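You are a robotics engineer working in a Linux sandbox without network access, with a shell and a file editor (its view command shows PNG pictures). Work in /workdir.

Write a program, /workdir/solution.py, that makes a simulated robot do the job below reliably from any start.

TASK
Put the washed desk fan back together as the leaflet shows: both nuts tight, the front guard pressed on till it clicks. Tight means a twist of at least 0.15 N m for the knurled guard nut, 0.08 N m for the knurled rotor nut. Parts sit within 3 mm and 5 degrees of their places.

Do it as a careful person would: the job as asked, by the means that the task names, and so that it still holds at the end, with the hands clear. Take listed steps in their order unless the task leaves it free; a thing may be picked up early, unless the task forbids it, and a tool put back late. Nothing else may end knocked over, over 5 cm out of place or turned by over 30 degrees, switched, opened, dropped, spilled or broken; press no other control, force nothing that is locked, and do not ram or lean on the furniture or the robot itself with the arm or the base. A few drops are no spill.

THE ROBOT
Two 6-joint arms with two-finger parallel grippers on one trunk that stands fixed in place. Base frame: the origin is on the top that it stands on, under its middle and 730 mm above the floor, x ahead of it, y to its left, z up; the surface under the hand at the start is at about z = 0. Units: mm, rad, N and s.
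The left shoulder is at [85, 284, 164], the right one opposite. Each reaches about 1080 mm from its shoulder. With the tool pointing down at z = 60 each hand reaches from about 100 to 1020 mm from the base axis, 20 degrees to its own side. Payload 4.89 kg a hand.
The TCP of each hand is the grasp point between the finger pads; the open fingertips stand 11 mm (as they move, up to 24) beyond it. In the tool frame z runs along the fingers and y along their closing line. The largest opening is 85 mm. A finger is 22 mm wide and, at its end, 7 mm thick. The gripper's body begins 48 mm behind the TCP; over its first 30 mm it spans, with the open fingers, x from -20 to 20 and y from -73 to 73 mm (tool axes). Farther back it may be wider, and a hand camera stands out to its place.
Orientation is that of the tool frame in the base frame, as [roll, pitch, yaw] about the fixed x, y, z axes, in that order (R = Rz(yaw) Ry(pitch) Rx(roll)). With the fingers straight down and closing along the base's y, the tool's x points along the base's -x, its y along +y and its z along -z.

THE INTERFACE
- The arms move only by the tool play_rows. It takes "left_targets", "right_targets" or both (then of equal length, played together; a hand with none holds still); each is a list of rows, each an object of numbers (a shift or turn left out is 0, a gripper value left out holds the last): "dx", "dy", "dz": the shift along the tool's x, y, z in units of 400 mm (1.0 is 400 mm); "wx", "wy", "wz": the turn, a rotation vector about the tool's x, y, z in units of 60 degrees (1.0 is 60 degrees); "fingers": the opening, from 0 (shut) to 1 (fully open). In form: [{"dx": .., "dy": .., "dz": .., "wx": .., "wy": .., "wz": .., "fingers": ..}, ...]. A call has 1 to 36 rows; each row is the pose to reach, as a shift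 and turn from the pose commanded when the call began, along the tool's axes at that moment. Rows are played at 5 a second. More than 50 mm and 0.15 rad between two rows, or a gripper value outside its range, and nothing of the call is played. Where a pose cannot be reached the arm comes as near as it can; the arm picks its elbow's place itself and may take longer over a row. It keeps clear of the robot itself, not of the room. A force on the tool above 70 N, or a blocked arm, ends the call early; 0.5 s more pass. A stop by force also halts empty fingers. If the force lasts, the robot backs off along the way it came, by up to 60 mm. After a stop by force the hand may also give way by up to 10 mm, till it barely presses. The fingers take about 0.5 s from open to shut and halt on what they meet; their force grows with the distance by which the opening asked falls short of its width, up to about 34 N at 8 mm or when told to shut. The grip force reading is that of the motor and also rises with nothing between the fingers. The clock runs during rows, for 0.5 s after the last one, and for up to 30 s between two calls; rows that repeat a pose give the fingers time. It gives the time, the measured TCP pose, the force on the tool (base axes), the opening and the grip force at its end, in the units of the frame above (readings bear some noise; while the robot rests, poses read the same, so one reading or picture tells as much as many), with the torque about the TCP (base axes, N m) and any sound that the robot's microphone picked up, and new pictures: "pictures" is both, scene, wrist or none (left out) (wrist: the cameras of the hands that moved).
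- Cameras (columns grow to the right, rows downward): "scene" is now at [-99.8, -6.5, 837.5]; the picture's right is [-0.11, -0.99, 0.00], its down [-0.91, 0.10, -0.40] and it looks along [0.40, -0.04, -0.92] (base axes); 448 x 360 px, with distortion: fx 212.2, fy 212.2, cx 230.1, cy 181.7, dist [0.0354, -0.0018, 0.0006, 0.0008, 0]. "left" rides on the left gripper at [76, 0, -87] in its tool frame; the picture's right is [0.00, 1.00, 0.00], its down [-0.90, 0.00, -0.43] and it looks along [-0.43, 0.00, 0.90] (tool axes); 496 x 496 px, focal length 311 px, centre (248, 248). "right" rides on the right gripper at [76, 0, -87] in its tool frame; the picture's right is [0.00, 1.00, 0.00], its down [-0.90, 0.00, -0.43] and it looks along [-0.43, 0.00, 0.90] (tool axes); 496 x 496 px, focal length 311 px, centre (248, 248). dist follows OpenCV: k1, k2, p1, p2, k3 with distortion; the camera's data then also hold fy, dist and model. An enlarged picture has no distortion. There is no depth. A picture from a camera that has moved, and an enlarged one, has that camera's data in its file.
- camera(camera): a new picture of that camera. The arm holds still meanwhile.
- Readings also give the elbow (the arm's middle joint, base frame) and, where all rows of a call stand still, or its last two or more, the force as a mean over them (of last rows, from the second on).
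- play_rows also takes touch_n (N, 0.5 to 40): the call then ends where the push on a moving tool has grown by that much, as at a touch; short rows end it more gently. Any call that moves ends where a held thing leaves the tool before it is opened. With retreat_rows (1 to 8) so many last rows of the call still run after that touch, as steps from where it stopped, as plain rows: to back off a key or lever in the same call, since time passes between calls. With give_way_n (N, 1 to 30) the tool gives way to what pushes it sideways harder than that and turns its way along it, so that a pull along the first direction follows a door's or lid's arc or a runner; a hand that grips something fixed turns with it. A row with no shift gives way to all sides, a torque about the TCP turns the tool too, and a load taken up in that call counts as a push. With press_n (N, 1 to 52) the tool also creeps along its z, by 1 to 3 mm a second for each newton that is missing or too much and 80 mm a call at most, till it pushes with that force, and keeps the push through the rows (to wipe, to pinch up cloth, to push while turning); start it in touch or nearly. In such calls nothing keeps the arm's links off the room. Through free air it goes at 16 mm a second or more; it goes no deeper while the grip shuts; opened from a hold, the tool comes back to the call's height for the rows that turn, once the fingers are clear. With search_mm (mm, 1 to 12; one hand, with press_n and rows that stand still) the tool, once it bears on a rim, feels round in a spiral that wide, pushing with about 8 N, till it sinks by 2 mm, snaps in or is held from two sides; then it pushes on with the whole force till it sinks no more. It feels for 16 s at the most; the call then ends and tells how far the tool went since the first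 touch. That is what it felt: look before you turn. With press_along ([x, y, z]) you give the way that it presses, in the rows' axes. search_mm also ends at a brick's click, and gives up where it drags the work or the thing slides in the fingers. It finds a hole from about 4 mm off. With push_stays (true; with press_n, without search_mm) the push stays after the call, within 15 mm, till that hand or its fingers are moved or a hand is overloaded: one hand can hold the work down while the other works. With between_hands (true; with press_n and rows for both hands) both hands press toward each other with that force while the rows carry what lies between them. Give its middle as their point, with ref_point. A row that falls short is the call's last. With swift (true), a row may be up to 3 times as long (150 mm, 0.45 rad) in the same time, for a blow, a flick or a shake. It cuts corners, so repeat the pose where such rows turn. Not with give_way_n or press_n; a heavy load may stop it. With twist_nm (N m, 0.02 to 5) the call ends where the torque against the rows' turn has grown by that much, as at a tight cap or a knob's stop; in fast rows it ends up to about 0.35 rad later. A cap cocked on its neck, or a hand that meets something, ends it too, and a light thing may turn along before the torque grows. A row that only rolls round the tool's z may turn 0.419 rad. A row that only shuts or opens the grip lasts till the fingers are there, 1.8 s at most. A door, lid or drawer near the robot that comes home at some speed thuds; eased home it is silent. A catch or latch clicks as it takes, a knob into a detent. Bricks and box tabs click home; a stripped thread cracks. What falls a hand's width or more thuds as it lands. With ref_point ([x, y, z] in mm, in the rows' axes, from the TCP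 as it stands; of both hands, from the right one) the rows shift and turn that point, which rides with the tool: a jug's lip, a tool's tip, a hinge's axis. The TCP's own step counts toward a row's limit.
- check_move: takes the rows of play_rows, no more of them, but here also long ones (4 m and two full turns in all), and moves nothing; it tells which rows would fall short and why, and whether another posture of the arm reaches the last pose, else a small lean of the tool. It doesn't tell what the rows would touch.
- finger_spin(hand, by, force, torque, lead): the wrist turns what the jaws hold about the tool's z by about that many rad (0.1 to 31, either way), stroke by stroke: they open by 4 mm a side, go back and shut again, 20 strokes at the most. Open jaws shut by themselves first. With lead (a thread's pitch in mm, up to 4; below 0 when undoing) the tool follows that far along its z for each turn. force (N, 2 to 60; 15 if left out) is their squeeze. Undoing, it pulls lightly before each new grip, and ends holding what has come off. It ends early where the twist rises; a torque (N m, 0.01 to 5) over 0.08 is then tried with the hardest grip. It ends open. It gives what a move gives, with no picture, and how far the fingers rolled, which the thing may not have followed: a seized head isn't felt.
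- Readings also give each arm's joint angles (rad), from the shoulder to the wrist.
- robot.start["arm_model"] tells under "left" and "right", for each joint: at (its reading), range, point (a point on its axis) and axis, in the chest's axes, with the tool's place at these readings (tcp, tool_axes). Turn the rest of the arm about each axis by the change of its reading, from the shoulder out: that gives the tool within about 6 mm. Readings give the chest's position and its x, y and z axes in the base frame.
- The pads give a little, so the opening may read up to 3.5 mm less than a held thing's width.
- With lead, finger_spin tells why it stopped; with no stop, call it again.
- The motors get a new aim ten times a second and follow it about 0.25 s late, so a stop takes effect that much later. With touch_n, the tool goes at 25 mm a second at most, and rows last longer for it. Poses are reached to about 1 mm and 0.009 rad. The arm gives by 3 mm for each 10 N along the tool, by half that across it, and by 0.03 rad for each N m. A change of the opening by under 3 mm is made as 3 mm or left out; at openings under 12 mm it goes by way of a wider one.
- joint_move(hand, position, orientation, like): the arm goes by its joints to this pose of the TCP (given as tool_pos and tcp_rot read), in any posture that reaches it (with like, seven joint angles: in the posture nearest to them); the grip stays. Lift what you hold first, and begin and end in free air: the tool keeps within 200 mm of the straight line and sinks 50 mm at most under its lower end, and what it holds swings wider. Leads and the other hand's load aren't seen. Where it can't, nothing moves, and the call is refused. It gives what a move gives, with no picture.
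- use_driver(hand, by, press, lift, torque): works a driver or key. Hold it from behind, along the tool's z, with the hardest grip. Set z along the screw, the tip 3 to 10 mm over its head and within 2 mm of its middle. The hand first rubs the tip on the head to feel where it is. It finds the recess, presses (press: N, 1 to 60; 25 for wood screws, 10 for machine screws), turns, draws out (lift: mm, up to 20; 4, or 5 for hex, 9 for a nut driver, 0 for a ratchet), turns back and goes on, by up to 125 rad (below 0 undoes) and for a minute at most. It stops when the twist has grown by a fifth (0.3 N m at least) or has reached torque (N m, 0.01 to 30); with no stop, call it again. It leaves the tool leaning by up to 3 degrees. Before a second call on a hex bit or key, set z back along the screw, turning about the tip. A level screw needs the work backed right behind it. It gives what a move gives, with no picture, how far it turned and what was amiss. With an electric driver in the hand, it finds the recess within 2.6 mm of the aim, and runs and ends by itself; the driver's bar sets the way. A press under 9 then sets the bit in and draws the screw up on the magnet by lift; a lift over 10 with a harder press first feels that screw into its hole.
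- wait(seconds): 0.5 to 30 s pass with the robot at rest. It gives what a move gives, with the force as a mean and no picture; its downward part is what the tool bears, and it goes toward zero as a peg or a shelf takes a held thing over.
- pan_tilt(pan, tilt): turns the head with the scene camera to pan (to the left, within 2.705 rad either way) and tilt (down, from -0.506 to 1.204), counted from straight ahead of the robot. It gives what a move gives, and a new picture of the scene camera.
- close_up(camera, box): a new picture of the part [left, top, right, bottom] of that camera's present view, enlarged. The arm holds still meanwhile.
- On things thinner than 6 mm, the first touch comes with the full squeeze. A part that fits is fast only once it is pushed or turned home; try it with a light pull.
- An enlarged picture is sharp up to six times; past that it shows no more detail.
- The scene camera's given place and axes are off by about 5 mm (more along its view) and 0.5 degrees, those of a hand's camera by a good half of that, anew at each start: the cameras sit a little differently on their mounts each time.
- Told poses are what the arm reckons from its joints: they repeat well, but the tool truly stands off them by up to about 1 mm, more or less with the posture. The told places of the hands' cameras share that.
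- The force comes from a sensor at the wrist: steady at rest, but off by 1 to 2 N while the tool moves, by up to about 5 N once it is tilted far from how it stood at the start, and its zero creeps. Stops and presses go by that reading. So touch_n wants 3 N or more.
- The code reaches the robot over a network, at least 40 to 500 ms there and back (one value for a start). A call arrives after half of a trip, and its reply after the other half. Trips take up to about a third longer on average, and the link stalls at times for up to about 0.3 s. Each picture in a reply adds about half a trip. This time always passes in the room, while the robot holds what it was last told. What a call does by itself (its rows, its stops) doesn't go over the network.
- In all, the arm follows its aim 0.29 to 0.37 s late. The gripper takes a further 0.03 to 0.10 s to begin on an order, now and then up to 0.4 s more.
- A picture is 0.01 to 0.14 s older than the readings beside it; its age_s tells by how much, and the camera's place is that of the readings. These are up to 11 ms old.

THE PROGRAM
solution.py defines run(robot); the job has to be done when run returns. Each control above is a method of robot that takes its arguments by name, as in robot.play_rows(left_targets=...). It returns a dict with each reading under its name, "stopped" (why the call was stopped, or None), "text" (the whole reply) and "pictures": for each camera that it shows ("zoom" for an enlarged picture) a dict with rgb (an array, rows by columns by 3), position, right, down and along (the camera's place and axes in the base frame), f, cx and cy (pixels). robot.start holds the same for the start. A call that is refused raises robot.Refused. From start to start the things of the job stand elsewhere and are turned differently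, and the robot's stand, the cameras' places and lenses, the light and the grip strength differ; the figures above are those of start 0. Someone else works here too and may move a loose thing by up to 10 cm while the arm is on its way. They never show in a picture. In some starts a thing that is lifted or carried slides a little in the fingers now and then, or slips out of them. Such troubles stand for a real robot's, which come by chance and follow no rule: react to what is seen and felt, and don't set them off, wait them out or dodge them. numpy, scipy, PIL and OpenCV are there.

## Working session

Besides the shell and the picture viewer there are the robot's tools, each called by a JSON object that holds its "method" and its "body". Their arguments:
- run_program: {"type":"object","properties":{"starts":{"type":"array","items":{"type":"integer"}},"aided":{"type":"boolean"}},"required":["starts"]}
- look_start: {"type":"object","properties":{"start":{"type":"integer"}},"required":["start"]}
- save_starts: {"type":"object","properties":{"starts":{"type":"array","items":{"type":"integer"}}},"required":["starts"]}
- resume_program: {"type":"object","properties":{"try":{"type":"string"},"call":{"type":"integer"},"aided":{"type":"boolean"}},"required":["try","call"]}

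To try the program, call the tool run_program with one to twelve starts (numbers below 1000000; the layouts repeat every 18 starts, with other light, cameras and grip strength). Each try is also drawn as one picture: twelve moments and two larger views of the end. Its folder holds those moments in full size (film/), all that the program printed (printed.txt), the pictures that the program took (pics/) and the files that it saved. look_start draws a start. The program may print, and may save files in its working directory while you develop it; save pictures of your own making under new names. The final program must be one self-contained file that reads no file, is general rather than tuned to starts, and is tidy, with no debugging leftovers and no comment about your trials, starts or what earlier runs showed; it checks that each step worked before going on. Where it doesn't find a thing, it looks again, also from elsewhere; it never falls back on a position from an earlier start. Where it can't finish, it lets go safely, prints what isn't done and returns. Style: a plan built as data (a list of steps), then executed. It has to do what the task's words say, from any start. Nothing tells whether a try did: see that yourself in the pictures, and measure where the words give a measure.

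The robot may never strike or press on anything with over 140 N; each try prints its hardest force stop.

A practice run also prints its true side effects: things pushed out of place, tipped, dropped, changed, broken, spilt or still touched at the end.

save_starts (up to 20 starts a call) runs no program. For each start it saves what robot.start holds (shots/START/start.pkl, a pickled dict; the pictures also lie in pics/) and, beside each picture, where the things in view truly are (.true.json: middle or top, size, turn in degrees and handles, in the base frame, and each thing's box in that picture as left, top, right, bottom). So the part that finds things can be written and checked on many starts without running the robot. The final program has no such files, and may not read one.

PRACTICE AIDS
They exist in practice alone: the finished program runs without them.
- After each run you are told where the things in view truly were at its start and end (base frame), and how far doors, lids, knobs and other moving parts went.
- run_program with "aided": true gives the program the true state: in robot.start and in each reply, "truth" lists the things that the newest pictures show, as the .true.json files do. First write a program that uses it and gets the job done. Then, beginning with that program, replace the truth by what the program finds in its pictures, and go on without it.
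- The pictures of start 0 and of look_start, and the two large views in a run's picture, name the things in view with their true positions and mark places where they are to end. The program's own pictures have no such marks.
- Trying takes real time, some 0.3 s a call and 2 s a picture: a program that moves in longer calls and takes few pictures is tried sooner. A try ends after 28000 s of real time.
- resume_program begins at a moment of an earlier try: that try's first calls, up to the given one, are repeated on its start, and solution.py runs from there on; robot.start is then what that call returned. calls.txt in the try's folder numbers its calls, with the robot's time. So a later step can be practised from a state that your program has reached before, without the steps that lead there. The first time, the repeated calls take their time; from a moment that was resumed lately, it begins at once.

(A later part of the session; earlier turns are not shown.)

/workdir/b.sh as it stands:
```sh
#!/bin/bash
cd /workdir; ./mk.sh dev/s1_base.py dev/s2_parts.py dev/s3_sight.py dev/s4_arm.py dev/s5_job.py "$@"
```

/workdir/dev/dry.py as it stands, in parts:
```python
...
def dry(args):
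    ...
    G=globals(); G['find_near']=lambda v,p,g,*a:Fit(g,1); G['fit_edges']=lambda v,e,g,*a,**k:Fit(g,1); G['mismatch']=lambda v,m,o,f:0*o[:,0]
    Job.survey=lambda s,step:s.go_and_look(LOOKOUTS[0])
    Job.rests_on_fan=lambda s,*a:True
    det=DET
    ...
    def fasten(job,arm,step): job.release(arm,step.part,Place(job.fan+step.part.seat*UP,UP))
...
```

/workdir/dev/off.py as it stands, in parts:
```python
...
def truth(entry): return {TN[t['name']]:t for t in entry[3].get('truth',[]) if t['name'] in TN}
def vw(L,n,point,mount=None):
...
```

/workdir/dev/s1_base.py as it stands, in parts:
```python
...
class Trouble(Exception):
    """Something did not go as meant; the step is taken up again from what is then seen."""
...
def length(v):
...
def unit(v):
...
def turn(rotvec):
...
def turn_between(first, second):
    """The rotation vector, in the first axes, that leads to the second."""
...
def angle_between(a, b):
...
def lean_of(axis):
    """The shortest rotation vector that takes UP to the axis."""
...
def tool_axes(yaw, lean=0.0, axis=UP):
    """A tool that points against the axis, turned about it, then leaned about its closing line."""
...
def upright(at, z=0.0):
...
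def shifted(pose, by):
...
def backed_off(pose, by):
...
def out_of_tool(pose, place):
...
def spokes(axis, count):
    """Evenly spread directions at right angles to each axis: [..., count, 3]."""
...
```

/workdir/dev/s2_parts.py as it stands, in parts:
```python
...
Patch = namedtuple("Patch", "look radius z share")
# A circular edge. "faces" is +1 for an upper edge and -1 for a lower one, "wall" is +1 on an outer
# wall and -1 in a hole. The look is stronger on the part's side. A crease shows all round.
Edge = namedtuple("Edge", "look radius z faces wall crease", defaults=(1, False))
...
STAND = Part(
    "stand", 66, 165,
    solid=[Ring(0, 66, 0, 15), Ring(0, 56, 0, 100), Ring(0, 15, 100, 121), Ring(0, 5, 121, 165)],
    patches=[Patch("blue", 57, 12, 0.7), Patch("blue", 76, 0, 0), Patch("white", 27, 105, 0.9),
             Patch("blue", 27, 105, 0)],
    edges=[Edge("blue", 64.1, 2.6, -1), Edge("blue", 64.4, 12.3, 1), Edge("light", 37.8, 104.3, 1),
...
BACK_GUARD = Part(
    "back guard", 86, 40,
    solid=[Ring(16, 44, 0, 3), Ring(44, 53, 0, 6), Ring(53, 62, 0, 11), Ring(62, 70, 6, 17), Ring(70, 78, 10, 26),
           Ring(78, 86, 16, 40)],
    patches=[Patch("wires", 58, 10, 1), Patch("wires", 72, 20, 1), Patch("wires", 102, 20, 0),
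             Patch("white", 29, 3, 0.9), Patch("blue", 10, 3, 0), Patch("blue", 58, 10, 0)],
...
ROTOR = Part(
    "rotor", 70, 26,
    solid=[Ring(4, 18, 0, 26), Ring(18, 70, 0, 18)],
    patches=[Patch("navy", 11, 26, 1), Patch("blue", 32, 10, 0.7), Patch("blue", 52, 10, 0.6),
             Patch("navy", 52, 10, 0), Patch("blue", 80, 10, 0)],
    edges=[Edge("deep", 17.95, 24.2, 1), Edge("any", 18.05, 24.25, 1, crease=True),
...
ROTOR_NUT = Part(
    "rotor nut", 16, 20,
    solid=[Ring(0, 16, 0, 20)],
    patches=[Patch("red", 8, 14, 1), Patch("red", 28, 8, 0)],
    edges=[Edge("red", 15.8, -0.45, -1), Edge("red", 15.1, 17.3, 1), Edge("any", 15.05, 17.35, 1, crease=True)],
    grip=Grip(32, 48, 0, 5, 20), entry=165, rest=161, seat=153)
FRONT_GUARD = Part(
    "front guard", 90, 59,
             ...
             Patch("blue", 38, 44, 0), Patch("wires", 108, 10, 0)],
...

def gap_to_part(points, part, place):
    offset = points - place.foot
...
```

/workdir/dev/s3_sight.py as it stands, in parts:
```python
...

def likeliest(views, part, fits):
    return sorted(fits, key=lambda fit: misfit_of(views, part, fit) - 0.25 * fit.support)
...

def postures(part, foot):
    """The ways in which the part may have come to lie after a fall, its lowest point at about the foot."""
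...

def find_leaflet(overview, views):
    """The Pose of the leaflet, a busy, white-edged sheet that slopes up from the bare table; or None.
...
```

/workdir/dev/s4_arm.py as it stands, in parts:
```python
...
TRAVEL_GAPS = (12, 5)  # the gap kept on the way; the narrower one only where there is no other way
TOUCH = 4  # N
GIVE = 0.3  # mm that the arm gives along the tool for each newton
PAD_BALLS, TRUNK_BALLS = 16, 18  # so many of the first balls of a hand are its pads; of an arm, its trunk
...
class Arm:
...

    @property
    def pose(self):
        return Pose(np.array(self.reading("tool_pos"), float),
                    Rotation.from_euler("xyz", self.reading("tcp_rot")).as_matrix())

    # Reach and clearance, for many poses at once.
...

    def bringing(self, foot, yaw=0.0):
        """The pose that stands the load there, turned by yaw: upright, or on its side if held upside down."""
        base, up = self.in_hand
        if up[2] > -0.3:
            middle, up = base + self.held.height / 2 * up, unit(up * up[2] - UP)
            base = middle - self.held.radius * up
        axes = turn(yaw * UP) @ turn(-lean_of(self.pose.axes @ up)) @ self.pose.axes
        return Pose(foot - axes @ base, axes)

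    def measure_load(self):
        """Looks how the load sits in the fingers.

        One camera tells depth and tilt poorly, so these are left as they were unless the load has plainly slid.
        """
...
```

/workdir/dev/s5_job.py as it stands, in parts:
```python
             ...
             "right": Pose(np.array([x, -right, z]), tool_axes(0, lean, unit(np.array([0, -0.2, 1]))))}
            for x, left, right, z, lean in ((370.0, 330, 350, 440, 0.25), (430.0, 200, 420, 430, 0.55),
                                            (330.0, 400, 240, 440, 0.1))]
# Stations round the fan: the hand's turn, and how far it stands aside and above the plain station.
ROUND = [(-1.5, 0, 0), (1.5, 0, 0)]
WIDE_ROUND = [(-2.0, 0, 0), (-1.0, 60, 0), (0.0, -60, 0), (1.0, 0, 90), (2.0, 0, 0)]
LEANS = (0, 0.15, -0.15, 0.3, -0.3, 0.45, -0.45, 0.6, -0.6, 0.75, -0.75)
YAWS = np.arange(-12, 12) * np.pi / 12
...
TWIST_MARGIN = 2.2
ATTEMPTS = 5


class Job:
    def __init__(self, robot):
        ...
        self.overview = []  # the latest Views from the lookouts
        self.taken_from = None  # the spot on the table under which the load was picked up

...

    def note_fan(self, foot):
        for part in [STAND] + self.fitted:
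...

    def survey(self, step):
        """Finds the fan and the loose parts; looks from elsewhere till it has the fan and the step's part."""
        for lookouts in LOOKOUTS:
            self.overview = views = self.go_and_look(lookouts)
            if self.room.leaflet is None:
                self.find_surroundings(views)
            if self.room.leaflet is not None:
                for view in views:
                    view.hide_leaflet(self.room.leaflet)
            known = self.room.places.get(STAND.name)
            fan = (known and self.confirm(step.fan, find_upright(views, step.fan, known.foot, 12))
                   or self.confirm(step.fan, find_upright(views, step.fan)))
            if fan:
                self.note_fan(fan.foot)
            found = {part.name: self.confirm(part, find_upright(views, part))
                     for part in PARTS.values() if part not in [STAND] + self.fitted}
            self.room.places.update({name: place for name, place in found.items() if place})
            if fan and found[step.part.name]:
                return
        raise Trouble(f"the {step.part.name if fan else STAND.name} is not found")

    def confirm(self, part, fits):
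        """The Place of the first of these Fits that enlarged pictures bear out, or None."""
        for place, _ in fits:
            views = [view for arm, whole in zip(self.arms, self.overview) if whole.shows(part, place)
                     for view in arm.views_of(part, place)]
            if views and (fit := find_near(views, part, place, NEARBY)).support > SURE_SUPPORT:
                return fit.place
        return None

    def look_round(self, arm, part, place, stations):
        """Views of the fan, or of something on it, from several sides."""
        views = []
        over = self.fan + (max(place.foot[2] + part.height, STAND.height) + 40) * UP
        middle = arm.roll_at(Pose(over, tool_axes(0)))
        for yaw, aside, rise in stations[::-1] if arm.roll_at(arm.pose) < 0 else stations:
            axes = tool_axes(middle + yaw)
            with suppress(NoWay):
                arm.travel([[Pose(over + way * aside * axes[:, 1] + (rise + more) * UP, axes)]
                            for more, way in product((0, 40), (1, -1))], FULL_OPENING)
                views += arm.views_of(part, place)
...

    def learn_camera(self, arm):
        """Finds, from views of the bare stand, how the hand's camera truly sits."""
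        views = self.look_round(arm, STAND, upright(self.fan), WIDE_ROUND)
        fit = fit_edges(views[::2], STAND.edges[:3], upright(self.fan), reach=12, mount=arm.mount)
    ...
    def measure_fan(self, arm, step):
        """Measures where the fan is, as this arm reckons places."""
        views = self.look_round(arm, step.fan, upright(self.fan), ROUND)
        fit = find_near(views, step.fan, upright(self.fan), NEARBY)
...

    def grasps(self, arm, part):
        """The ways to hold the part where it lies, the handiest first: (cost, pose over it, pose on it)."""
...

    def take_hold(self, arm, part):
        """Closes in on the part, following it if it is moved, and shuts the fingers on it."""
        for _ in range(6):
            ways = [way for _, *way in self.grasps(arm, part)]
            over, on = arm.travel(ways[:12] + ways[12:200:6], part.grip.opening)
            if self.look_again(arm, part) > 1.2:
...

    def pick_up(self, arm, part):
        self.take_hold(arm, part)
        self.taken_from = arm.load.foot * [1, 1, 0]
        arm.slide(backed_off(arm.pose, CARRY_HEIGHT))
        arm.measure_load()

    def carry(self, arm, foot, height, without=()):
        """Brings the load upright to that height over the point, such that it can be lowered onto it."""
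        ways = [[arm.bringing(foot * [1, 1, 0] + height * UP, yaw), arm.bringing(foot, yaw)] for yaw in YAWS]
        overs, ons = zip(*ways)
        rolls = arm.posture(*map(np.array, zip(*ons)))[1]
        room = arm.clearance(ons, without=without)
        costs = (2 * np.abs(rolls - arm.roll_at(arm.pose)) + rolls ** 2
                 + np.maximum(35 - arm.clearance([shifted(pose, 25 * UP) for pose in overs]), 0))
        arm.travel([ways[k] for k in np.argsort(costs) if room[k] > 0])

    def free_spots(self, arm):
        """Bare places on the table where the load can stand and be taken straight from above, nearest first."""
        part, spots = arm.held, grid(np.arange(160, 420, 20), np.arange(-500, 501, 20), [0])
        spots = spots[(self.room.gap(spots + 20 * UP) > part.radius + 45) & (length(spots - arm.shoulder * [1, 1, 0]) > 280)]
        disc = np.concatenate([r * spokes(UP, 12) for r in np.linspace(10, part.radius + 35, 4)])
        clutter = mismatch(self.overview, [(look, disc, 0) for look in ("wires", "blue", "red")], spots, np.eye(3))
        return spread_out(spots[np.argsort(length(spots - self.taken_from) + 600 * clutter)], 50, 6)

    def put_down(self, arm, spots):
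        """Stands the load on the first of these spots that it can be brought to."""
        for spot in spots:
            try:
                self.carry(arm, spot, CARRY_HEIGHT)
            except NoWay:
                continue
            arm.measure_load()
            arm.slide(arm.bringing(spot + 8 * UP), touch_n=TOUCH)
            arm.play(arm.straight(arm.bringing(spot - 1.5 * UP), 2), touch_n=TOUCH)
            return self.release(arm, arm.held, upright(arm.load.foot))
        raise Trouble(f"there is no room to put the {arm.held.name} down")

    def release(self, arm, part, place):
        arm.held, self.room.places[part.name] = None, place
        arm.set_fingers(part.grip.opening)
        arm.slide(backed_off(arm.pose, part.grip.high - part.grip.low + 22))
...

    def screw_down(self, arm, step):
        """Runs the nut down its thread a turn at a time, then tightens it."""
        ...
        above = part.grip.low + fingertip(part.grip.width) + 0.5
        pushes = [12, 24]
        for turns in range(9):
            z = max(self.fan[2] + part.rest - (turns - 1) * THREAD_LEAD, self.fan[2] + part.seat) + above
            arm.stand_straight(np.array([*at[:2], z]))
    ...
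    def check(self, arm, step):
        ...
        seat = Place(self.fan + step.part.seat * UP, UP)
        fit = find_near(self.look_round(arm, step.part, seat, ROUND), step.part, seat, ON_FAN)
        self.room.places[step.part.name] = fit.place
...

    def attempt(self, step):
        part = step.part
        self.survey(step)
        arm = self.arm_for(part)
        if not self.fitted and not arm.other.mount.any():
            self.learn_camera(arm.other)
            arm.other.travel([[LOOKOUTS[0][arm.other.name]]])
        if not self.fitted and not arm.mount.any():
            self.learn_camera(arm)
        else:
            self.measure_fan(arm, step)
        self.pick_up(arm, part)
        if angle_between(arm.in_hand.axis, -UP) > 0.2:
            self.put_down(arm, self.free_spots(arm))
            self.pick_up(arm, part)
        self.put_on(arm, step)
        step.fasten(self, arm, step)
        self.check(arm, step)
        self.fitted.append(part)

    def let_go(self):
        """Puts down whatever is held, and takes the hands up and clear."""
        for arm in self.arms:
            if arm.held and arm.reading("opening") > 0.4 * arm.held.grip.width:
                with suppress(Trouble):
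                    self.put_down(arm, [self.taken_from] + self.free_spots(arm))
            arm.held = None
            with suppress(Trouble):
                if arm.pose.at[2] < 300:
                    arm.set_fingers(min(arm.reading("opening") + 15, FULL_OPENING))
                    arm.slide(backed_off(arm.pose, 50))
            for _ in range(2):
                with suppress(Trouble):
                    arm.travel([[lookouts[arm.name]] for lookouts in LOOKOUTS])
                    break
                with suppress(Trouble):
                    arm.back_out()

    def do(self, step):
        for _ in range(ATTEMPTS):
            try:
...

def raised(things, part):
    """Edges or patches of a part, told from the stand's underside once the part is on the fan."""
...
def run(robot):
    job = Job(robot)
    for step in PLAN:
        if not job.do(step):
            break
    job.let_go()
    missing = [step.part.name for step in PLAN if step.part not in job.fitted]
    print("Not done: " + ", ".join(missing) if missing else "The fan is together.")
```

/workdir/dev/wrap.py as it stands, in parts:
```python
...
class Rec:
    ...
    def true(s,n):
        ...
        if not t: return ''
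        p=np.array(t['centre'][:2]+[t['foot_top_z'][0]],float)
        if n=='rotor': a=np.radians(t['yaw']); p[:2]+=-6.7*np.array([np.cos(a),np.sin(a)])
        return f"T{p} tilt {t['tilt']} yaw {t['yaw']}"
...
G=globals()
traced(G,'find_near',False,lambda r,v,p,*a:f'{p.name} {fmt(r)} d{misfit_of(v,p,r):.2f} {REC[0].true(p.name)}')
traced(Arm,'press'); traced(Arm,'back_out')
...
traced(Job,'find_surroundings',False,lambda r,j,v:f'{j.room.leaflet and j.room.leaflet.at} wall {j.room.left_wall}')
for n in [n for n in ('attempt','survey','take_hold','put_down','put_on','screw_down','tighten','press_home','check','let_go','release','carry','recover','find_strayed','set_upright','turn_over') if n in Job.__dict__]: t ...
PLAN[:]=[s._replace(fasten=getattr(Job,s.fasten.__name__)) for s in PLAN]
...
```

```bash
cd /workdir; python3 - <<'E'
def sub(p,pairs):
    s=open(p).read()
    for a,b in pairs:
        if isinstance(a,tuple):
            i=s.index(a[0]); j=s.index(a[1],i); s=s[:i]+b+s[j:]
        else:
            assert s.count(a)==1,(p,a,s.count(a)); s=s.replace(a,b)
    open(p,'w').write(s)
sub('dev/s2_parts.py',[
('''# A circular edge. "faces" is +1 for an upper edge and -1 for a lower one, "wall" is +1 on an outer
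# wall and -1 in a hole. The look is stronger on the part's side. A crease shows all round.''',
'''# A circular edge. "faces" is +1 for an upper edge and -1 for a lower one. "wall" is +1 on an outer
# wall, -1 in a hole and 0 where it shows only with its face. The look is stronger on the part's
# side. A crease shows all round.'''),
('''Edge("any", 15.05, 17.35, 1, crease=True)],''','''Edge("any", 15.05, 17.35, 1, crease=True),
           Edge("any", 15.8, 0, -1, 0), Edge("any", 4.1, 0, -1, 0)],'''),
('''def gap_to_part(''','''def lying(part, spot, axis):
    """The Place of a part that lies on the spot, upright, upside down or on its side as the axis has it."""
    axis = np.sign(axis[2]) * UP if abs(axis[2]) > 0.7 else unit(axis * [1, 1, 0])
    return Place(spot + (part.height / 2 if axis[2] else part.radius) * UP - part.height / 2 * axis, axis)


def postures(part, spot):
    """The ways in which the part may have come to lie on the spot after a fall."""
    return [lying(part, spot, axis) for axis in ([UP, -UP, *spokes(UP, 8)] if part.radius < 30 else [UP])]


def spot_under(part, place):
    """The point of the table under the part's middle."""
    return (place.foot + part.height / 2 * place.axis) * [1, 1, 0]


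def lowest(part, place):
    return skin(part, place)[:, 2].min()


def gap_to_part('''),
])
sub('dev/s3_sight.py',[(("def postures(part, foot):","def find_leaflet("),'''def find_fallen(views, part, around):
    """The likeliest Fits of the part lying anyhow on the fan that stands there, or against it."""
    reach = np.arange(-90 - part.radius, 91 + part.radius, 4 if part.radius < 30 else 8)
    feet = around + grid(reach, reach, np.arange(0, 180, 8))
    return likeliest(views, part, [find_near(views, part, guess, ANYHOW)
                                   for foot in likely_feet(views, part, feet, 2) for guess in postures(part, foot)])


''')])
sub('dev/s4_arm.py',[(("    def bringing(self","    def measure_load"),'''    def bringing(self, foot, yaw=0.0):
        """The pose that stands the load there, turned by yaw: as nearly upright as the hand can lean for it."""
        base, up = self.in_hand
        slant = angle_between(up, -UP)
        if slant > MOST_LEAN + np.pi / 2:
            base, up = base + self.held.height * up, -up
        elif slant > MOST_LEAN:
            middle, up = base + self.held.height / 2 * up, unit(up * up[2] - UP)
            base = middle - self.held.radius * up
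        axes = turn(yaw * UP) @ turn(-lean_of(self.pose.axes @ up)) @ self.pose.axes
        return Pose(foot - axes @ base, axes)

'''),
("TOUCH = 4  # N\n","MOST_LEAN = 0.92  # of the hand, with its fingers at the table\nTOUCH, PULL = 4, 6  # N\n")])
sub('dev/s5_job.py',[
(("            for x, left, right, z, lean in","# Stations round"),'''            for x, left, right, z, lean in ((370.0, 330, 350, 440, 0.25), (400.0, 160, 460, 400, 0.2),
                                            (370.0, 400, 200, 420, 0.25))]
'''),
(("LEANS = (0,","YAWS ="),'''HIGH_ROUND = [(yaw, 0, 80) for yaw in (-2.2, -0.75, 0.75, 2.2)]
LEANS = np.arange(-19, 21) * np.pi / 20
'''),
("ATTEMPTS = 5\n","SETBACKS = 12\n"),
(("        self.taken_from = None","    @property\n    def fan"),'''        self.homes = {}  # the spot on the table from which each part was last taken
        self.mislaid = []  # the parts that may have fallen, and so may lie anywhere and any way up

'''),
("    def note_fan(self, foot):",'''    @property
    def top(self):
        return max(part.seat + part.height for part in [STAND] + self.fitted)

    def note_fan(self, foot):'''),
(("    def survey(self","    def learn_camera"),'''    def survey(self, step):
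        """Finds the fan and the loose parts, looking from elsewhere if need be. Tells whether the step's part is seen."""
        fan_seen = step.part in self.mislaid
        for lookouts in LOOKOUTS:
            self.overview = views = self.go_and_look(lookouts)
            if self.room.leaflet is None:
                self.find_surroundings(views)
            if self.room.leaflet is not None:
                for view in views:
                    view.hide_leaflet(self.room.leaflet)
            known = self.room.places.get(STAND.name)
            fan = (known and self.confirm(step.fan, find_upright(views, step.fan, known.foot, 12))
                   or not fan_seen and self.confirm(step.fan, find_upright(views, step.fan)))
            if fan:
                fan_seen = True
                self.note_fan(fan.foot)
            found = {part.name: place for part in PARTS.values() if part not in [STAND] + self.fitted
                     if (place := self.confirm(part, find_upright(views, part)))}
            self.room.places.update(found)
            on_fan = step.part in self.mislaid and lookouts is LOOKOUTS[0] and self.find_on_fan(step.part)
            if fan_seen and (on_fan or step.part.name in found):
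                return True
        if not fan_seen:
            raise Trouble("the stand is not found")
        return False

    def confirm(self, part, fits):
        """The Place of the first of these Fits that enlarged pictures bear out, or None."""
        for place, _ in fits:
            closer = [self.refit(arm.views_of(part, place), part, place)
                      for arm, whole in zip(self.arms, self.overview) if whole.shows(part, place)]
            if closer and (best := max(closer, key=lambda fit: fit.support)).support > SURE_SUPPORT:
                return best.place
        return None

    def refit(self, views, part, place):
        """The Fit of a part close to that place. On the table, a mislaid one is tried every way up."""
        guesses = [place]
        if part in self.mislaid and abs(lowest(part, place)) < 2:
            guesses = postures(part, spot_under(part, place))
        return likeliest(views, part, [find_near(views, part, guess, NEARBY) for guess in guesses])[0]

    def find_on_fan(self, part):
        """Looks for a mislaid part on the fan and against it. Tells whether it is there."""
        arm = self.arms[int(self.fan[1] < 0)]
        views = self.look_round(arm, HIGH_ROUND, self.top, lambda: [arm.look(self.fan + 120 * UP, 105 + part.radius)])
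        fits = [fit for fit in find_fallen(views, part, self.fan) if fit.support > LEAST_SUPPORT]
        if fits:
            place = fits[0].place
            on_table = lying(part, spot_under(part, place), place.axis)
            flat = abs(place.foot[2] - on_table.foot[2]) < 4 and angle_between(place.axis, on_table.axis) < 0.1
            self.room.places[part.name] = on_table if flat else place
        return bool(fits)

    def look_round(self, arm, stations, top, look):
        """The Views that `look` gives from several sides of the fan, which reaches up to `top`."""
        views = []
        over = self.fan + (max(top, STAND.height) + 40) * UP
        middle = arm.roll_at(Pose(over, tool_axes(0)))
        for yaw, aside, rise in stations[::-1] if arm.roll_at(arm.pose) < 0 else stations:
            axes = tool_axes(middle + yaw)
            with suppress(NoWay):
                arm.travel([[Pose(over + way * aside * axes[:, 1] + (rise + more) * UP, axes)]
                            for more, way in product((0, 40), (1, -1))], FULL_OPENING)
                views += look()
        if len(views) < 2:
            raise Trouble(f"the {arm.name} hand cannot look at the fan")
        return views

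    def views_round(self, arm, stations, part, place):
        return self.look_round(arm, stations, place.foot[2] + part.height, lambda: arm.views_of(part, place))

'''),
("self.look_round(arm, STAND, upright(self.fan), WIDE_ROUND)","self.views_round(arm, WIDE_ROUND, STAND, upright(self.fan))"),
("self.look_round(arm, step.fan, upright(self.fan), ROUND)","self.views_round(arm, ROUND, step.fan, upright(self.fan))"),
("self.look_round(arm, step.part, seat, ROUND)","self.views_round(arm, ROUND, step.part, seat)"),
(("    def grasps(self","    def take_hold"),'''    def grasps(self, arm, part, place):
        """The ways to hold the part at that place, the handiest first: (cost, pose over it, pose on it)."""
        grip, heading = part.grip, np.arctan2(place.axis[1], place.axis[0])
        costs, poses = [], []
        for yaw, lean, side in product(YAWS, [0] if grip.offset else LEANS, [1, -1] if grip.offset else [0]):
            axes = tool_axes(heading + yaw, lean, place.axis)
            if axes[2, 2] < -0.7:
                ahead = axes[:, 2] + np.cos(lean) * place.axis
                height = grip.low + FINGER_HALF_WIDTH * abs(np.sin(lean))
                tips = (place.foot + (height if np.cos(lean) > 0 else part.height - height) * place.axis
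                        + 10 * ahead + side * grip.offset * axes[:, 1])
                poses.append(Pose(tips - fingertip(grip.width) * axes[:, 2], axes))
                costs.append(150 * abs(lean) + 2 * length(turn_between(arm.pose.axes, axes)))
        if not poses:
            return []
        overs = [backed_off(pose, grip.high - grip.low + 22) for pose in poses]
        rolls = arm.posture(*map(np.array, zip(*poses)))[1]
        room_over = arm.clearance([backed_off(pose, 25) for pose in overs], grip.opening)
        costs = (np.array(costs) + rolls ** 2 + np.maximum(35 - room_over, 0) + length(place.foot - arm.shoulder) / 20
                 + max(arm.side * place.foot[1] - 130, 0) * 2)
        free = (arm.clearance(poses, grip.opening, [part.name]) > 0) & (arm.clearance(overs, grip.opening) > 3)
        return [(costs[k], overs[k], poses[k]) for k in np.argsort(costs) if free[k]]

    def arm_for(self, part):
        options = [(grasps[0][0], k) for k, arm in enumerate(self.arms)
                   if (grasps := self.grasps(arm, part, self.room.places[part.name]))]
        if not options:
            raise Trouble(f"the {part.name} is out of reach")
        return self.arms[min(options)[1]]

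    def look_again(self, arm, part):
        """Measures a loose part from close by. Tells how far it is from where it was thought to be."""
        before = self.room.places[part.name]
        fit = self.refit(arm.views_of(part, before), part, before)
        if fit.support < LEAST_SUPPORT:
            fit = next(iter(find_upright([arm.look(before.foot)], part, before.foot, 130)), fit)
        if fit.support < LEAST_SUPPORT:
            raise Trouble(f"the {part.name} is no longer where it was")
        self.room.places[part.name] = fit.place
        return length(fit.place.foot - before.foot) + 10 * angle_between(fit.place.axis, before.axis)

'''),
("self.grasps(arm, part)]\n            over","self.grasps(arm, part, self.room.places[part.name])]\n            over"),
(("    def pick_up(self","    def screw_down"),'''    def pick_up(self, arm, part):
        self.take_hold(arm, part)
        if lowest(part, arm.load) < 2:
            self.homes[part.name] = spot_under(part, arm.load)
        self.lift(arm)
        arm.measure_load()
        self.link.sounds.clear()

    def lift(self, arm):
        """Lifts the load off the table; or off the fan, gently, as it may be caught there."""
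        height = lowest(arm.held, arm.load)
        if height < CARRY_HEIGHT - 5:
            arm.slide(backed_off(arm.pose, CARRY_HEIGHT))
        elif height > 60 and length((arm.load.foot - self.fan)[:2]) < BACK_GUARD.radius:
            if arm.slide(shifted(arm.pose, max(self.top + 15 - height, 0) * UP), touch_n=PULL):
                raise Trouble(f"the {arm.held.name} is caught on the fan")

    def fetch(self, arm, part):
        """Picks the part up square in the fingers; where it can't at once, sets it down better and takes it again."""
        for _ in range(5):
            self.pick_up(arm, part)
            if angle_between(arm.in_hand.axis, -UP) < 0.2:
                return
            self.put_down(arm, self.free_spots(arm))
        raise Trouble(f"the {part.name} cannot be taken from above")

    def set_aside(self, part):
        """Takes a part from the fan back to the table."""
        arm = self.arm_for(part)
        self.make_room(arm)
        self.pick_up(arm, part)
        self.put_down(arm, [self.homes[part.name]] + self.free_spots(arm))

    def make_room(self, arm):
        if length(arm.other.pose.at - LOOKOUTS[0][arm.other.name].at) > 5:
            arm.other.travel([[LOOKOUTS[0][arm.other.name]]])

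    def carry(self, arm, foot, height, without=()):
        """Brings the load to that height over the point, such that it can be lowered onto it and taken again."""
        ways = [[arm.bringing(foot * [1, 1, 0] + height * UP, yaw), arm.bringing(foot, yaw)] for yaw in YAWS]
        overs, ons = zip(*ways)
        rolls = arm.posture(*map(np.array, zip(*ons)))[1]
        room = arm.clearance(ons, without=without)
        costs = (2 * np.abs(rolls - arm.roll_at(arm.pose)) + rolls ** 2
                 + np.maximum(35 - arm.clearance([shifted(pose, 25 * UP) for pose in overs]), 0))
        for k in np.flatnonzero(room > 0):
            if (place := out_of_tool(ons[k], arm.in_hand)).axis[2] < 0.7:
                costs[k] += min((cost for cost, *_ in self.grasps(arm, arm.held, place)), default=1000)
        arm.travel([ways[k] for k in np.argsort(costs) if room[k] > 0])

    def free_spots(self, arm):
        """Bare places on the table where the load can stand and be taken straight from above, the best first."""
        part, spots = arm.held, grid(np.arange(160, 420, 20), np.arange(-500, 501, 20), [0])
        gaps = self.room.gap(spots + 20 * UP) - part.radius
        disc = np.concatenate([r * spokes(UP, 12) for r in np.linspace(10, part.radius + 35, 4)])
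        clutter = mismatch(self.overview, [(look, disc, 0) for look in ("wires", "blue", "red")], spots, np.eye(3))
        costs = (length(spots - arm.pose.at * [1, 1, 0]) + 600 * clutter + 6 * np.maximum(70 - gaps, 0)
                 + 2 * np.maximum(arm.side * spots[:, 1] - 100, 0))
        usable = (gaps > 15) & (length(spots - arm.shoulder * [1, 1, 0]) > 280)
        return spread_out(spots[usable][np.argsort(costs[usable])], 50, 8)

    def put_down(self, arm, spots):
        """Stands the load on the first of these spots that it can be brought to."""
        part = arm.held
        for spot in spots:
            try:
                self.carry(arm, spot, CARRY_HEIGHT)
            except NoWay:
                continue
            arm.measure_load()
            if not arm.slide(arm.bringing(spot + 8 * UP), touch_n=TOUCH):
                arm.play(arm.straight(arm.bringing(spot - 1.5 * UP), 2), touch_n=TOUCH)
            return self.release(arm, part, lying(part, spot_under(part, arm.load), arm.load.axis))
        raise Trouble(f"there is no room to put the {part.name} down")

    def release(self, arm, part, place):
        arm.held, self.room.places[part.name] = None, place
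        arm.set_fingers(part.grip.opening)
        arm.slide(backed_off(arm.pose, part.grip.high - part.grip.low + 22))

    # Fitting.

    def is_on_guide(self, part, place, highest):
        """Whether the part is level, on the fan's axis, and between its seat and that height."""
        foot = place.foot - self.fan
        return part.seat - 2 < foot[2] < highest and length(foot[:2]) < 4 and place.axis[2] > np.cos(0.07)

    def put_on(self, arm, part):
        """Brings the load over the fan, lines it up and lowers it till it rests there."""
        self.carry(arm, self.fan + part.rest * UP, self.top + 22, [other.name for other in [STAND] + self.fitted])
        for _ in range(2):
            arm.measure_load()
            if arm.load.foot[2] > part.entry + 12:
                arm.slide(arm.bringing(self.fan + arm.load.foot[2] * UP))
                arm.slide(arm.bringing(self.fan + (part.entry + 6) * UP), touch_n=TOUCH)
                arm.measure_load()
            arm.settle(arm.bringing(self.fan + (part.entry + 4) * UP))
            if self.lower(arm, part):
                return True
            if arm.slide(shifted(arm.pose, (part.entry + 8 - arm.load.foot[2]) * UP), touch_n=PULL):
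                break
        return False

    def lower(self, arm, part):
        """Lowers the load on its guide; where it catches, presses lightly, then feels round. Tells whether it rests."""
        for help_it in ({}, {"press_n": 9}, {"press_n": 9, "search_mm": 4}):
            if help_it:
                arm.press(**help_it)
            depth = max(arm.load.foot[2] - part.rest + 3, 1)
            arm.play(arm.straight(shifted(arm.pose, -depth * UP), 2), touch_n=TOUCH)
            arm.measure_load()
            if self.is_on_guide(part, arm.load, part.rest + 1.5):
                return True
        return False

'''),
("z = max(self.fan[2] + part.rest - (turns - 1) * THREAD_LEAD, self.fan[2] + part.seat) + above","z = max(first - (turns - 1) * THREAD_LEAD, self.fan[2] + part.seat) + above"),
("        pushes = [12, 24]\n","        first, pushes = min(at[2] + 1, self.fan[2] + part.rest), [12, 24]\n"),
(("    def attempt(self","def raised("),'''    def attempt(self, step):
        """Fits the step's part, from wherever it is seen to be."""
        part = step.part
        place = self.survey(step) and self.room.places[part.name]
        guided = place and self.is_on_guide(part, place, part.entry + 2)
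        if part is ROTOR_NUT and part in self.mislaid and not guided and (not place or 90 < place.foot[2] < 145):
            return self.reach_under_rotor(part)
        if not place:
            raise Trouble(f"the {part.name} is not found")
        if not guided and lowest(part, place) > 2:
            self.set_aside(part)
        arm = self.arm_for(part)
        if not self.fitted and not arm.other.mount.any():
            self.learn_camera(arm.other)
        self.make_room(arm)
        if guided:
            self.take_hold(arm, part)
            rests = self.lower(arm, part)
        else:
            if not self.fitted and not arm.mount.any():
                self.learn_camera(arm)
            else:
                self.measure_fan(arm, step)
            self.fetch(arm, part)
            rests = self.put_on(arm, part)
        if not rests:
            raise Trouble(f"the {part.name} does not go on")
        step.fasten(self, arm, step)
        self.check(arm, step)
        self.fitted.append(part)

    def reach_under_rotor(self, part):
        """Takes the rotor off again, to get at a part that has fallen in among the blades."""
        self.fitted.remove(ROTOR)
        self.set_aside(ROTOR)
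        if not self.find_on_fan(part):
            raise Trouble(f"the {part.name} is not found")
        self.set_aside(part)

    def let_go(self):
        """Puts down whatever is held, and takes the hands up and clear."""
        for arm in self.arms:
            if arm.held and arm.reading("opening") > 0.4 * arm.held.grip.width:
                with suppress(Trouble):
                    self.lift(arm)
                    self.put_down(arm, [self.homes[arm.held.name]] + self.free_spots(arm))
            arm.held = None
            with suppress(Trouble):
                if arm.pose.at[2] < 300:
                    arm.set_fingers(min(arm.reading("opening") + 15, FULL_OPENING))
                    arm.slide(backed_off(arm.pose, 50))
            for _ in range(2):
                with suppress(Trouble):
                    arm.travel([[lookouts[arm.name]] for lookouts in LOOKOUTS])
                    break
                with suppress(Trouble):
                    arm.back_out()

    def follow(self, plan):
        """Takes the first step that isn't done, again and again, till all are done or too much has gone wrong."""
        for _ in range(len(plan) + SETBACKS):
            if len(self.fitted) == len(plan):
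                break
            step = plan[len(self.fitted)]
            try:
                self.attempt(step)
            except Trouble as trouble:
                print(f"{step.part.name}: {trouble}")
                self.mislaid = [part for part in PARTS.values() if part.name in self.homes]
                self.let_go()
        self.let_go()


'''),
('''    for step in PLAN:
        if not job.do(step):
            break
    job.let_go()
''','''    job.follow(PLAN)
'''),
])
E
cat > dev/t44.py <<'E'
exec(open('/workdir/dev/off.py').read())
exec(open('/workdir/dev/t38.py').read().split('\nfor ')[0]) if 0 else None
import re
def mounts(d):
    m={}; who=None
    for l in open(d+'/trace.txt'):
        if '> learn_camera' in l: who=l.split()[-1]
        if '< learn_camera' in l: m[who]=np.array(re.search(r'mount \[(.*?)\]',l).group(1).split(),float)*[1,1,1,1e-3,1e-3,1e-3]
    return m
if __name__=='__main__':
  for d,ns in (('031_start56',[291,293,344,349,353]),('031_start63',[357,360,302])):
    d='/workdir/runs/'+d; L=load(d); m=mounts(d)
    for n in ns:
        t=truth(L[n-1])['rotor nut']; c=np.array(t['centre'],float); v=[vw(L,n,c,m['left'])]; t0=time.time()
        F=[find_near(v,ROTOR_NUT,g,NEARBY) for g in postures(ROTOR_NUT,c*[1,1,0]+[3,-3,0])]
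        print(n,c,t['tilt'],t['yaw'],'%.1fs'%(time.time()-t0),' | '.join(f'{spot_under(ROTOR_NUT,f.place)[:2]} {f.place.axis} s{f.support:.2f} d{misfit_of(v,ROTOR_NUT,f):.2f}' for f in likeliest(v,ROTOR_NUT,F)[:3]))
E
python3 dev/t44.py
```

```text
291 [370. 433.  10.] 0 -60.0 2.4s [370.96 434.06] [-0.  0.  1.] s0.91 d0.10 | [369.36 432.14] [-0.  0. -1.] s0.61 d0.18 | [366.67 429.97] [-0.5  -0.87  0.  ] s0.32 d0.32
293 [370. 433.  10.] 0 -60.0 2.4s [370.62 434.36] [-0. -0.  1.] s0.90 d0.11 | [369.66 431.8 ] [-0.  0. -1.] s0.43 d0.20 | [365.99 431.93] [0.91 0.42 0.  ] s0.41 d0.32
344 [368. 244.  16.] 90 -175.0 2.5s [371.77 239.75] [0. 0. 1.] s0.47 d0.18 | [370.03 241.64] [ 0.  0. -1.] s0.38 d0.19 | [369.26 245.03] [-0.09  1.   -0.  ] s0.85 d0.32
349 [368. 244.  16.] 90 -175.0 2.5s [372.3  236.15] [-0.  0.  1.] s0.58 d0.14 | [370.4  239.41] [ 0.  0. -1.] s0.46 d0.16 | [369.23 244.78] [-0.1  1.  -0. ] s0.88 d0.32
353 [368. 244.  16.] 90 -175.0 2.6s [371.54 240.64] [0. 0. 1.] s0.51 d0.19 | [369.64 242.79] [-0.  0. -1.] s0.43 d0.21 | [369.27 244.95] [-0.1  1.  -0. ] s0.80 d0.35
357 [440. 206.  10.] 180 -53.0 2.4s [440.21 205.94] [ 0. -0. -1.] s0.91 d0.09 | [441.44 203.25] [0. 0. 1.] s0.44 d0.17 | [439.42 208.66] [ 0.31  0.95 -0.  ] s0.40 d0.33
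360 [440. 206.  10.] 180 -53.0 2.5s [440.29 206.16] [ 0. -0. -1.] s0.92 d0.09 | [442.13 203.88] [ 0. -0.  1.] s0.42 d0.17 | [440.1  207.06] [-0.62  0.79 -0.  ] s0.42 d0.32
302 [383. 398.  10.] 0 125.0 2.4s [382.87 398.43] [0. 0. 1.] s0.91 d0.10 | [381.24 396.74] [-0.  0. -1.] s0.62 d0.18 | [366.63 405.31] [ 0.79 -0.61  0.  ] s0.27 d0.33
```

```bash
cd /workdir; python3 - <<'E'
exec(open('/dev/stdin').read()) if 0 else None
open('dev/ed.py','w').write('''def sub(p,pairs):
    s=open(p).read()
    for a,b in pairs:
        if isinstance(a,tuple):
            i=s.index(a[0]); j=s.index(a[1],i); s=s[:i]+b+s[j:]
        else:
            assert s.count(a)==1,(p,a,s.count(a)); s=s.replace(a,b)
    open(p,'w').write(s)
''')
exec(open('dev/ed.py').read())
sub('dev/s5_job.py',[("return likeliest(views, part, [find_near(views, part, guess, NEARBY) for guess in guesses])[0]","return best_of(find_near(views, part, guess, NEARBY) for guess in guesses)"),
("(best := max(closer, key=lambda fit: fit.support))","(best := best_of(closer))"),
])
sub('dev/s3_sight.py',[("def likeliest(",'''def best_of(fits):
    return max(fits, key=lambda fit: fit.support)


def likeliest('''),
('''    return likeliest(views, part, [find_near(views, part, guess, ANYHOW)
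                                   for foot in likely_feet(views, part, feet, 2) for guess in postures(part, foot)])''',
'''    return likeliest(views, part, [best_of(find_near(views, part, guess, ANYHOW) for guess in postures(part, foot))
                                   for foot in likely_feet(views, part, feet, 2)])''')])
sub('dev/wrap.py',[
("traced(G,'find_near',False,lambda r,v,p,*a:f'{p.name} {fmt(r)} d{misfit_of(v,p,r):.2f} {REC[0].true(p.name)}')",
"""_fn=find_near; QUIET=[0]
def find_near(v,p,*a):
    r=_fn(v,p,*a)
    if not QUIET[0]: say('< find_near',f'{p.name} {fmt(r)} d{misfit_of(v,p,r):.2f} {REC[0].true(p.name)}')
    return r
_bo=best_of
def best_of(fits):
    if isinstance(fits,list): return _bo(fits)
    QUIET[0]=1; fits=sorted(fits,key=lambda f:-f.support); QUIET[0]=0
    other=[f for f in fits if angle_between(f.place.axis,fits[0].place.axis)>0.6]
    LAST[0]=f'(next {other[0].support:.2f} {np.degrees(angle_between(other[0].place.axis,UP)):.0f}deg)' if other else ''
    return fits[0]
LAST=['']
traced(Job,'refit',False,lambda r,j,v,p,*a:f'{p.name} {fmt(r)} {LAST[0]} d{misfit_of(v,p,r):.2f} {REC[0].true(p.name)}')
traced(G,'find_fallen',False,lambda r,v,p,*a:f'{p.name} '+' | '.join(f'{fmt(x)} d{misfit_of(v,p,x):.2f}' for x in r)+f' {REC[0].true(p.name)}')
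_det=Arm.detours
def detours(s,*a):
    for x in _det(s,*a): say('detour',len(x)); yield x
Arm.detours=detours
STATES=[]; _att=Job.attempt
def attempt(j,step):
    STATES.append(dict(call=len(REC[0].log)+OFFSET[0],step=step.part.name,places={n:tuple(p) for n,p in j.room.places.items()},leaflet=j.room.leaflet and tuple(j.room.leaflet),wall=j.room.left_wall,fitted=[p.name for p in j.fitted],mislaid=[p.name for p in j.mislaid],homes=dict(j.homes),mounts=[a.mount.copy() for a in j.arms],sounds=list(j.link.sounds),
       readings={k:v for k,v in j.link.readings.items() if k not in('pictures','truth','text')}))
    pickle.dump(STATES,open('states.pkl','wb')); say('STATE',len(STATES)-1)
    return _att(j,step)
Job.attempt=attempt; OFFSET=[0]"""),
("'recover','find_strayed','set_upright','turn_over')","'find_on_fan','set_aside','reach_under_rotor','lift','lower')"),
("p=np.array(t['centre'][:2]+[t['foot_top_z'][0]],float)\n        if n=='rotor'","p=np.array(t['centre'][:2]+[t['foot_top_z'][0] if t['tilt']<12 else t['centre'][2]],float)\n        if n=='rotor'"),
])
open('dev/drop.py','w').write('''
# forced drops, to practise the recovery
DROPPED=set(); ARMED=[None]; RND=[None]
_put=Job.put_on; _play=Arm.play
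def put_on(j,arm,part):
    if RND[0] is None: RND[0]=np.random.default_rng(int(np.asarray(j.link.robot.start['pictures']['scene']['rgb']).sum()) if 'scene' in j.link.robot.start.get('pictures',{}) else 0)
    ARMED[0]=j if part.name not in DROPPED and part.name in MODES else None
    try: return _put(j,arm,part)
    finally: ARMED[0]=None
def play(arm,poses,opening=None,**o):
    j=ARMED[0]
    if j is None or len(poses)<5: return _play(arm,poses,opening,**o)
    ARMED[0]=None; part=arm.held; DROPPED.add(part.name); R=RND[0]; mode=R.choice(MODES[part.name])
    feet=np.array([out_of_tool(p,arm.in_hand).foot for p in poses]); d=length((feet-j.fan)[:,:2])
    if mode=='tumble':
        at,ax=arm.pose; _play(arm,arm.straight(Pose(at+45*UP,ax@turn([0,-R.uniform(.5,.75),0])))); poses=[arm.pose]*3; k=0
    else:
        want=R.uniform(0,100 if part.radius<30 else 120); k=int(np.argmax((d<=want)&(feet[:,2]>150))) if mode=='over' else R.integers(2,len(poses)-1)
        if mode=='over' and R.uniform()<.2: poses=poses+[poses[-1]]*3; k=len(poses)-3
        k=max(k-1,0)
    if k>12: _play(arm,poses[:k-10]); poses=poses[k-10:]; k=10
    poses=(poses+[poses[-1]]*3)[:k+2]; rows=arm.rows(poses)
    for r in rows[arm.name+'_targets'][k:]: r['fingers']=min(part.grip.opening+10,85)/85
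    arm.link.ask('play_rows',**rows); say('DROP',mode,part.name,arm.load.foot-j.fan); arm.link.ask('wait',seconds=1.5); arm.held=None
    if part is BACK_GUARD or part is FRONT_GUARD: arm.slide(backed_off(arm.pose,30))
    raise Trouble('forced drop '+mode)
Job.put_on=put_on; Arm.play=play
''')
open('dev/res.py','w').write('''import sys,pickle,os
d='/workdir/runs/'+sys.argv[1]; S=pickle.load(open(d+'/states.pkl','rb'))[int(sys.argv[2])]
open('/workdir/dev/state.py','w').write(f"""
STATE=pickle.loads({pickle.dumps(S)!r}); OFFSET[0]=STATE['call']; _init=Job.__init__
def init(j,robot):
    S=STATE; robot.start=dict(S['readings'],**robot.start); _init(j,robot)
    j.room.places={{n:Place(*p) for n,p in S['places'].items()}}; j.room.leaflet=S['leaflet'] and Pose(*S['leaflet']); j.room.left_wall=S['wall']
    j.fitted=[PARTS[n] for n in S['fitted']]; j.mislaid=[PARTS[n] for n in S['mislaid']]; j.homes=S['homes']; j.link.sounds=S['sounds']
    for a,m in zip(j.arms,S['mounts']): a.mount[:]=m
Job.__init__=init
""")
os.system('/workdir/b.sh dev/wrap.py dev/state.py '+' '.join(sys.argv[3:])); print('resume',sys.argv[1],'call',S['call'],S['step'])
''')
open('dev/m1.py','w').write("MODES={'back guard':['over'],'guard nut':['over','over','tumble'],'rotor':['over'],'rotor nut':['over','over','tumble'],'front guard':['over']}\n")
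open('dev/m2.py','w').write("MODES={'guard nut':['over','over','tumble'],'rotor nut':['over','over','tumble']}\n")
E
cat > t.sh <<'E'
#!/bin/bash
# t.sh run start : trace without survey noise
cd /workdir; awk '/> survey/{s=1} /> (learn_camera|measure_fan|take_hold|let_go|set_aside|reach)|! /{s=0} !(s&&/find_near|refit|travel/)' runs/$1_start$2/trace.txt | grep -v '< travel' | sed 's/stopped in row [0-9]* ([a-z]* hand): the force on the tool changed by as much/TOUCH/; s/  */ /g' | cut -c1-${3:-170}
E
sed -i 's/Job.survey=lambda s,step:s.go_and_look(LOOKOUTS\[0\])/Job.survey=lambda s,step:bool(s.go_and_look(LOOKOUTS[0]))/; s/Job.rests_on_fan=lambda s,\*a:True/Job.lower=lambda s,a,p:a.slide(a.bringing(s.fan+p.rest*UP)) or True/' dev/dry.py
OMP_NUM_THREADS=1 OPENBLAS_NUM_THREADS=1 timeout 570 python3 dev/dry.py [0,1] | cut -c1-330; ./b.sh dev/wrap.py dev/m2.py dev/drop.py
```

```text
3 0 cpu8 |back gu |guard n detour6(1s) |rotor |rotor n |front g
4 0 cpu18 |back gu detour7(1s) |guard n detour8(0s) |rotor |rotor n |front g
6 0 cpu11 |back gu detour9(0s) |guard n detour7(0s) |rotor |rotor n |front g
10 0 cpu8 |back gu |guard n detour6(0s) |rotor |rotor n |front g
11 0 cpu5 |back gu detour7(0s) |guard n |rotor |rotor n |front g
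14 0 cpu5 |back gu detour8(0s) |guard n |rotor |rotor n |front g
3 1 cpu7 |back gu |guard n detour6(1s) |rotor |rotor n |front g
4 1 cpu9 |back gu |guard n detour8(0s) |rotor |rotor n |front g
6 1 cpu11 |back gu detour9(0s) |guard n detour7(0s) detour7(0s) |rotor |rotor n detour9(0s) |front g
10 1 cpu7 |back gu |guard n detour6(0s) |rotor |rotor n |front g
11 1 cpu5 |back gu detour7(0s) |guard n |rotor |rotor n |front g
14 1 cpu5 |back gu detour8(0s) |guard n |rotor |rotor n |front g
```

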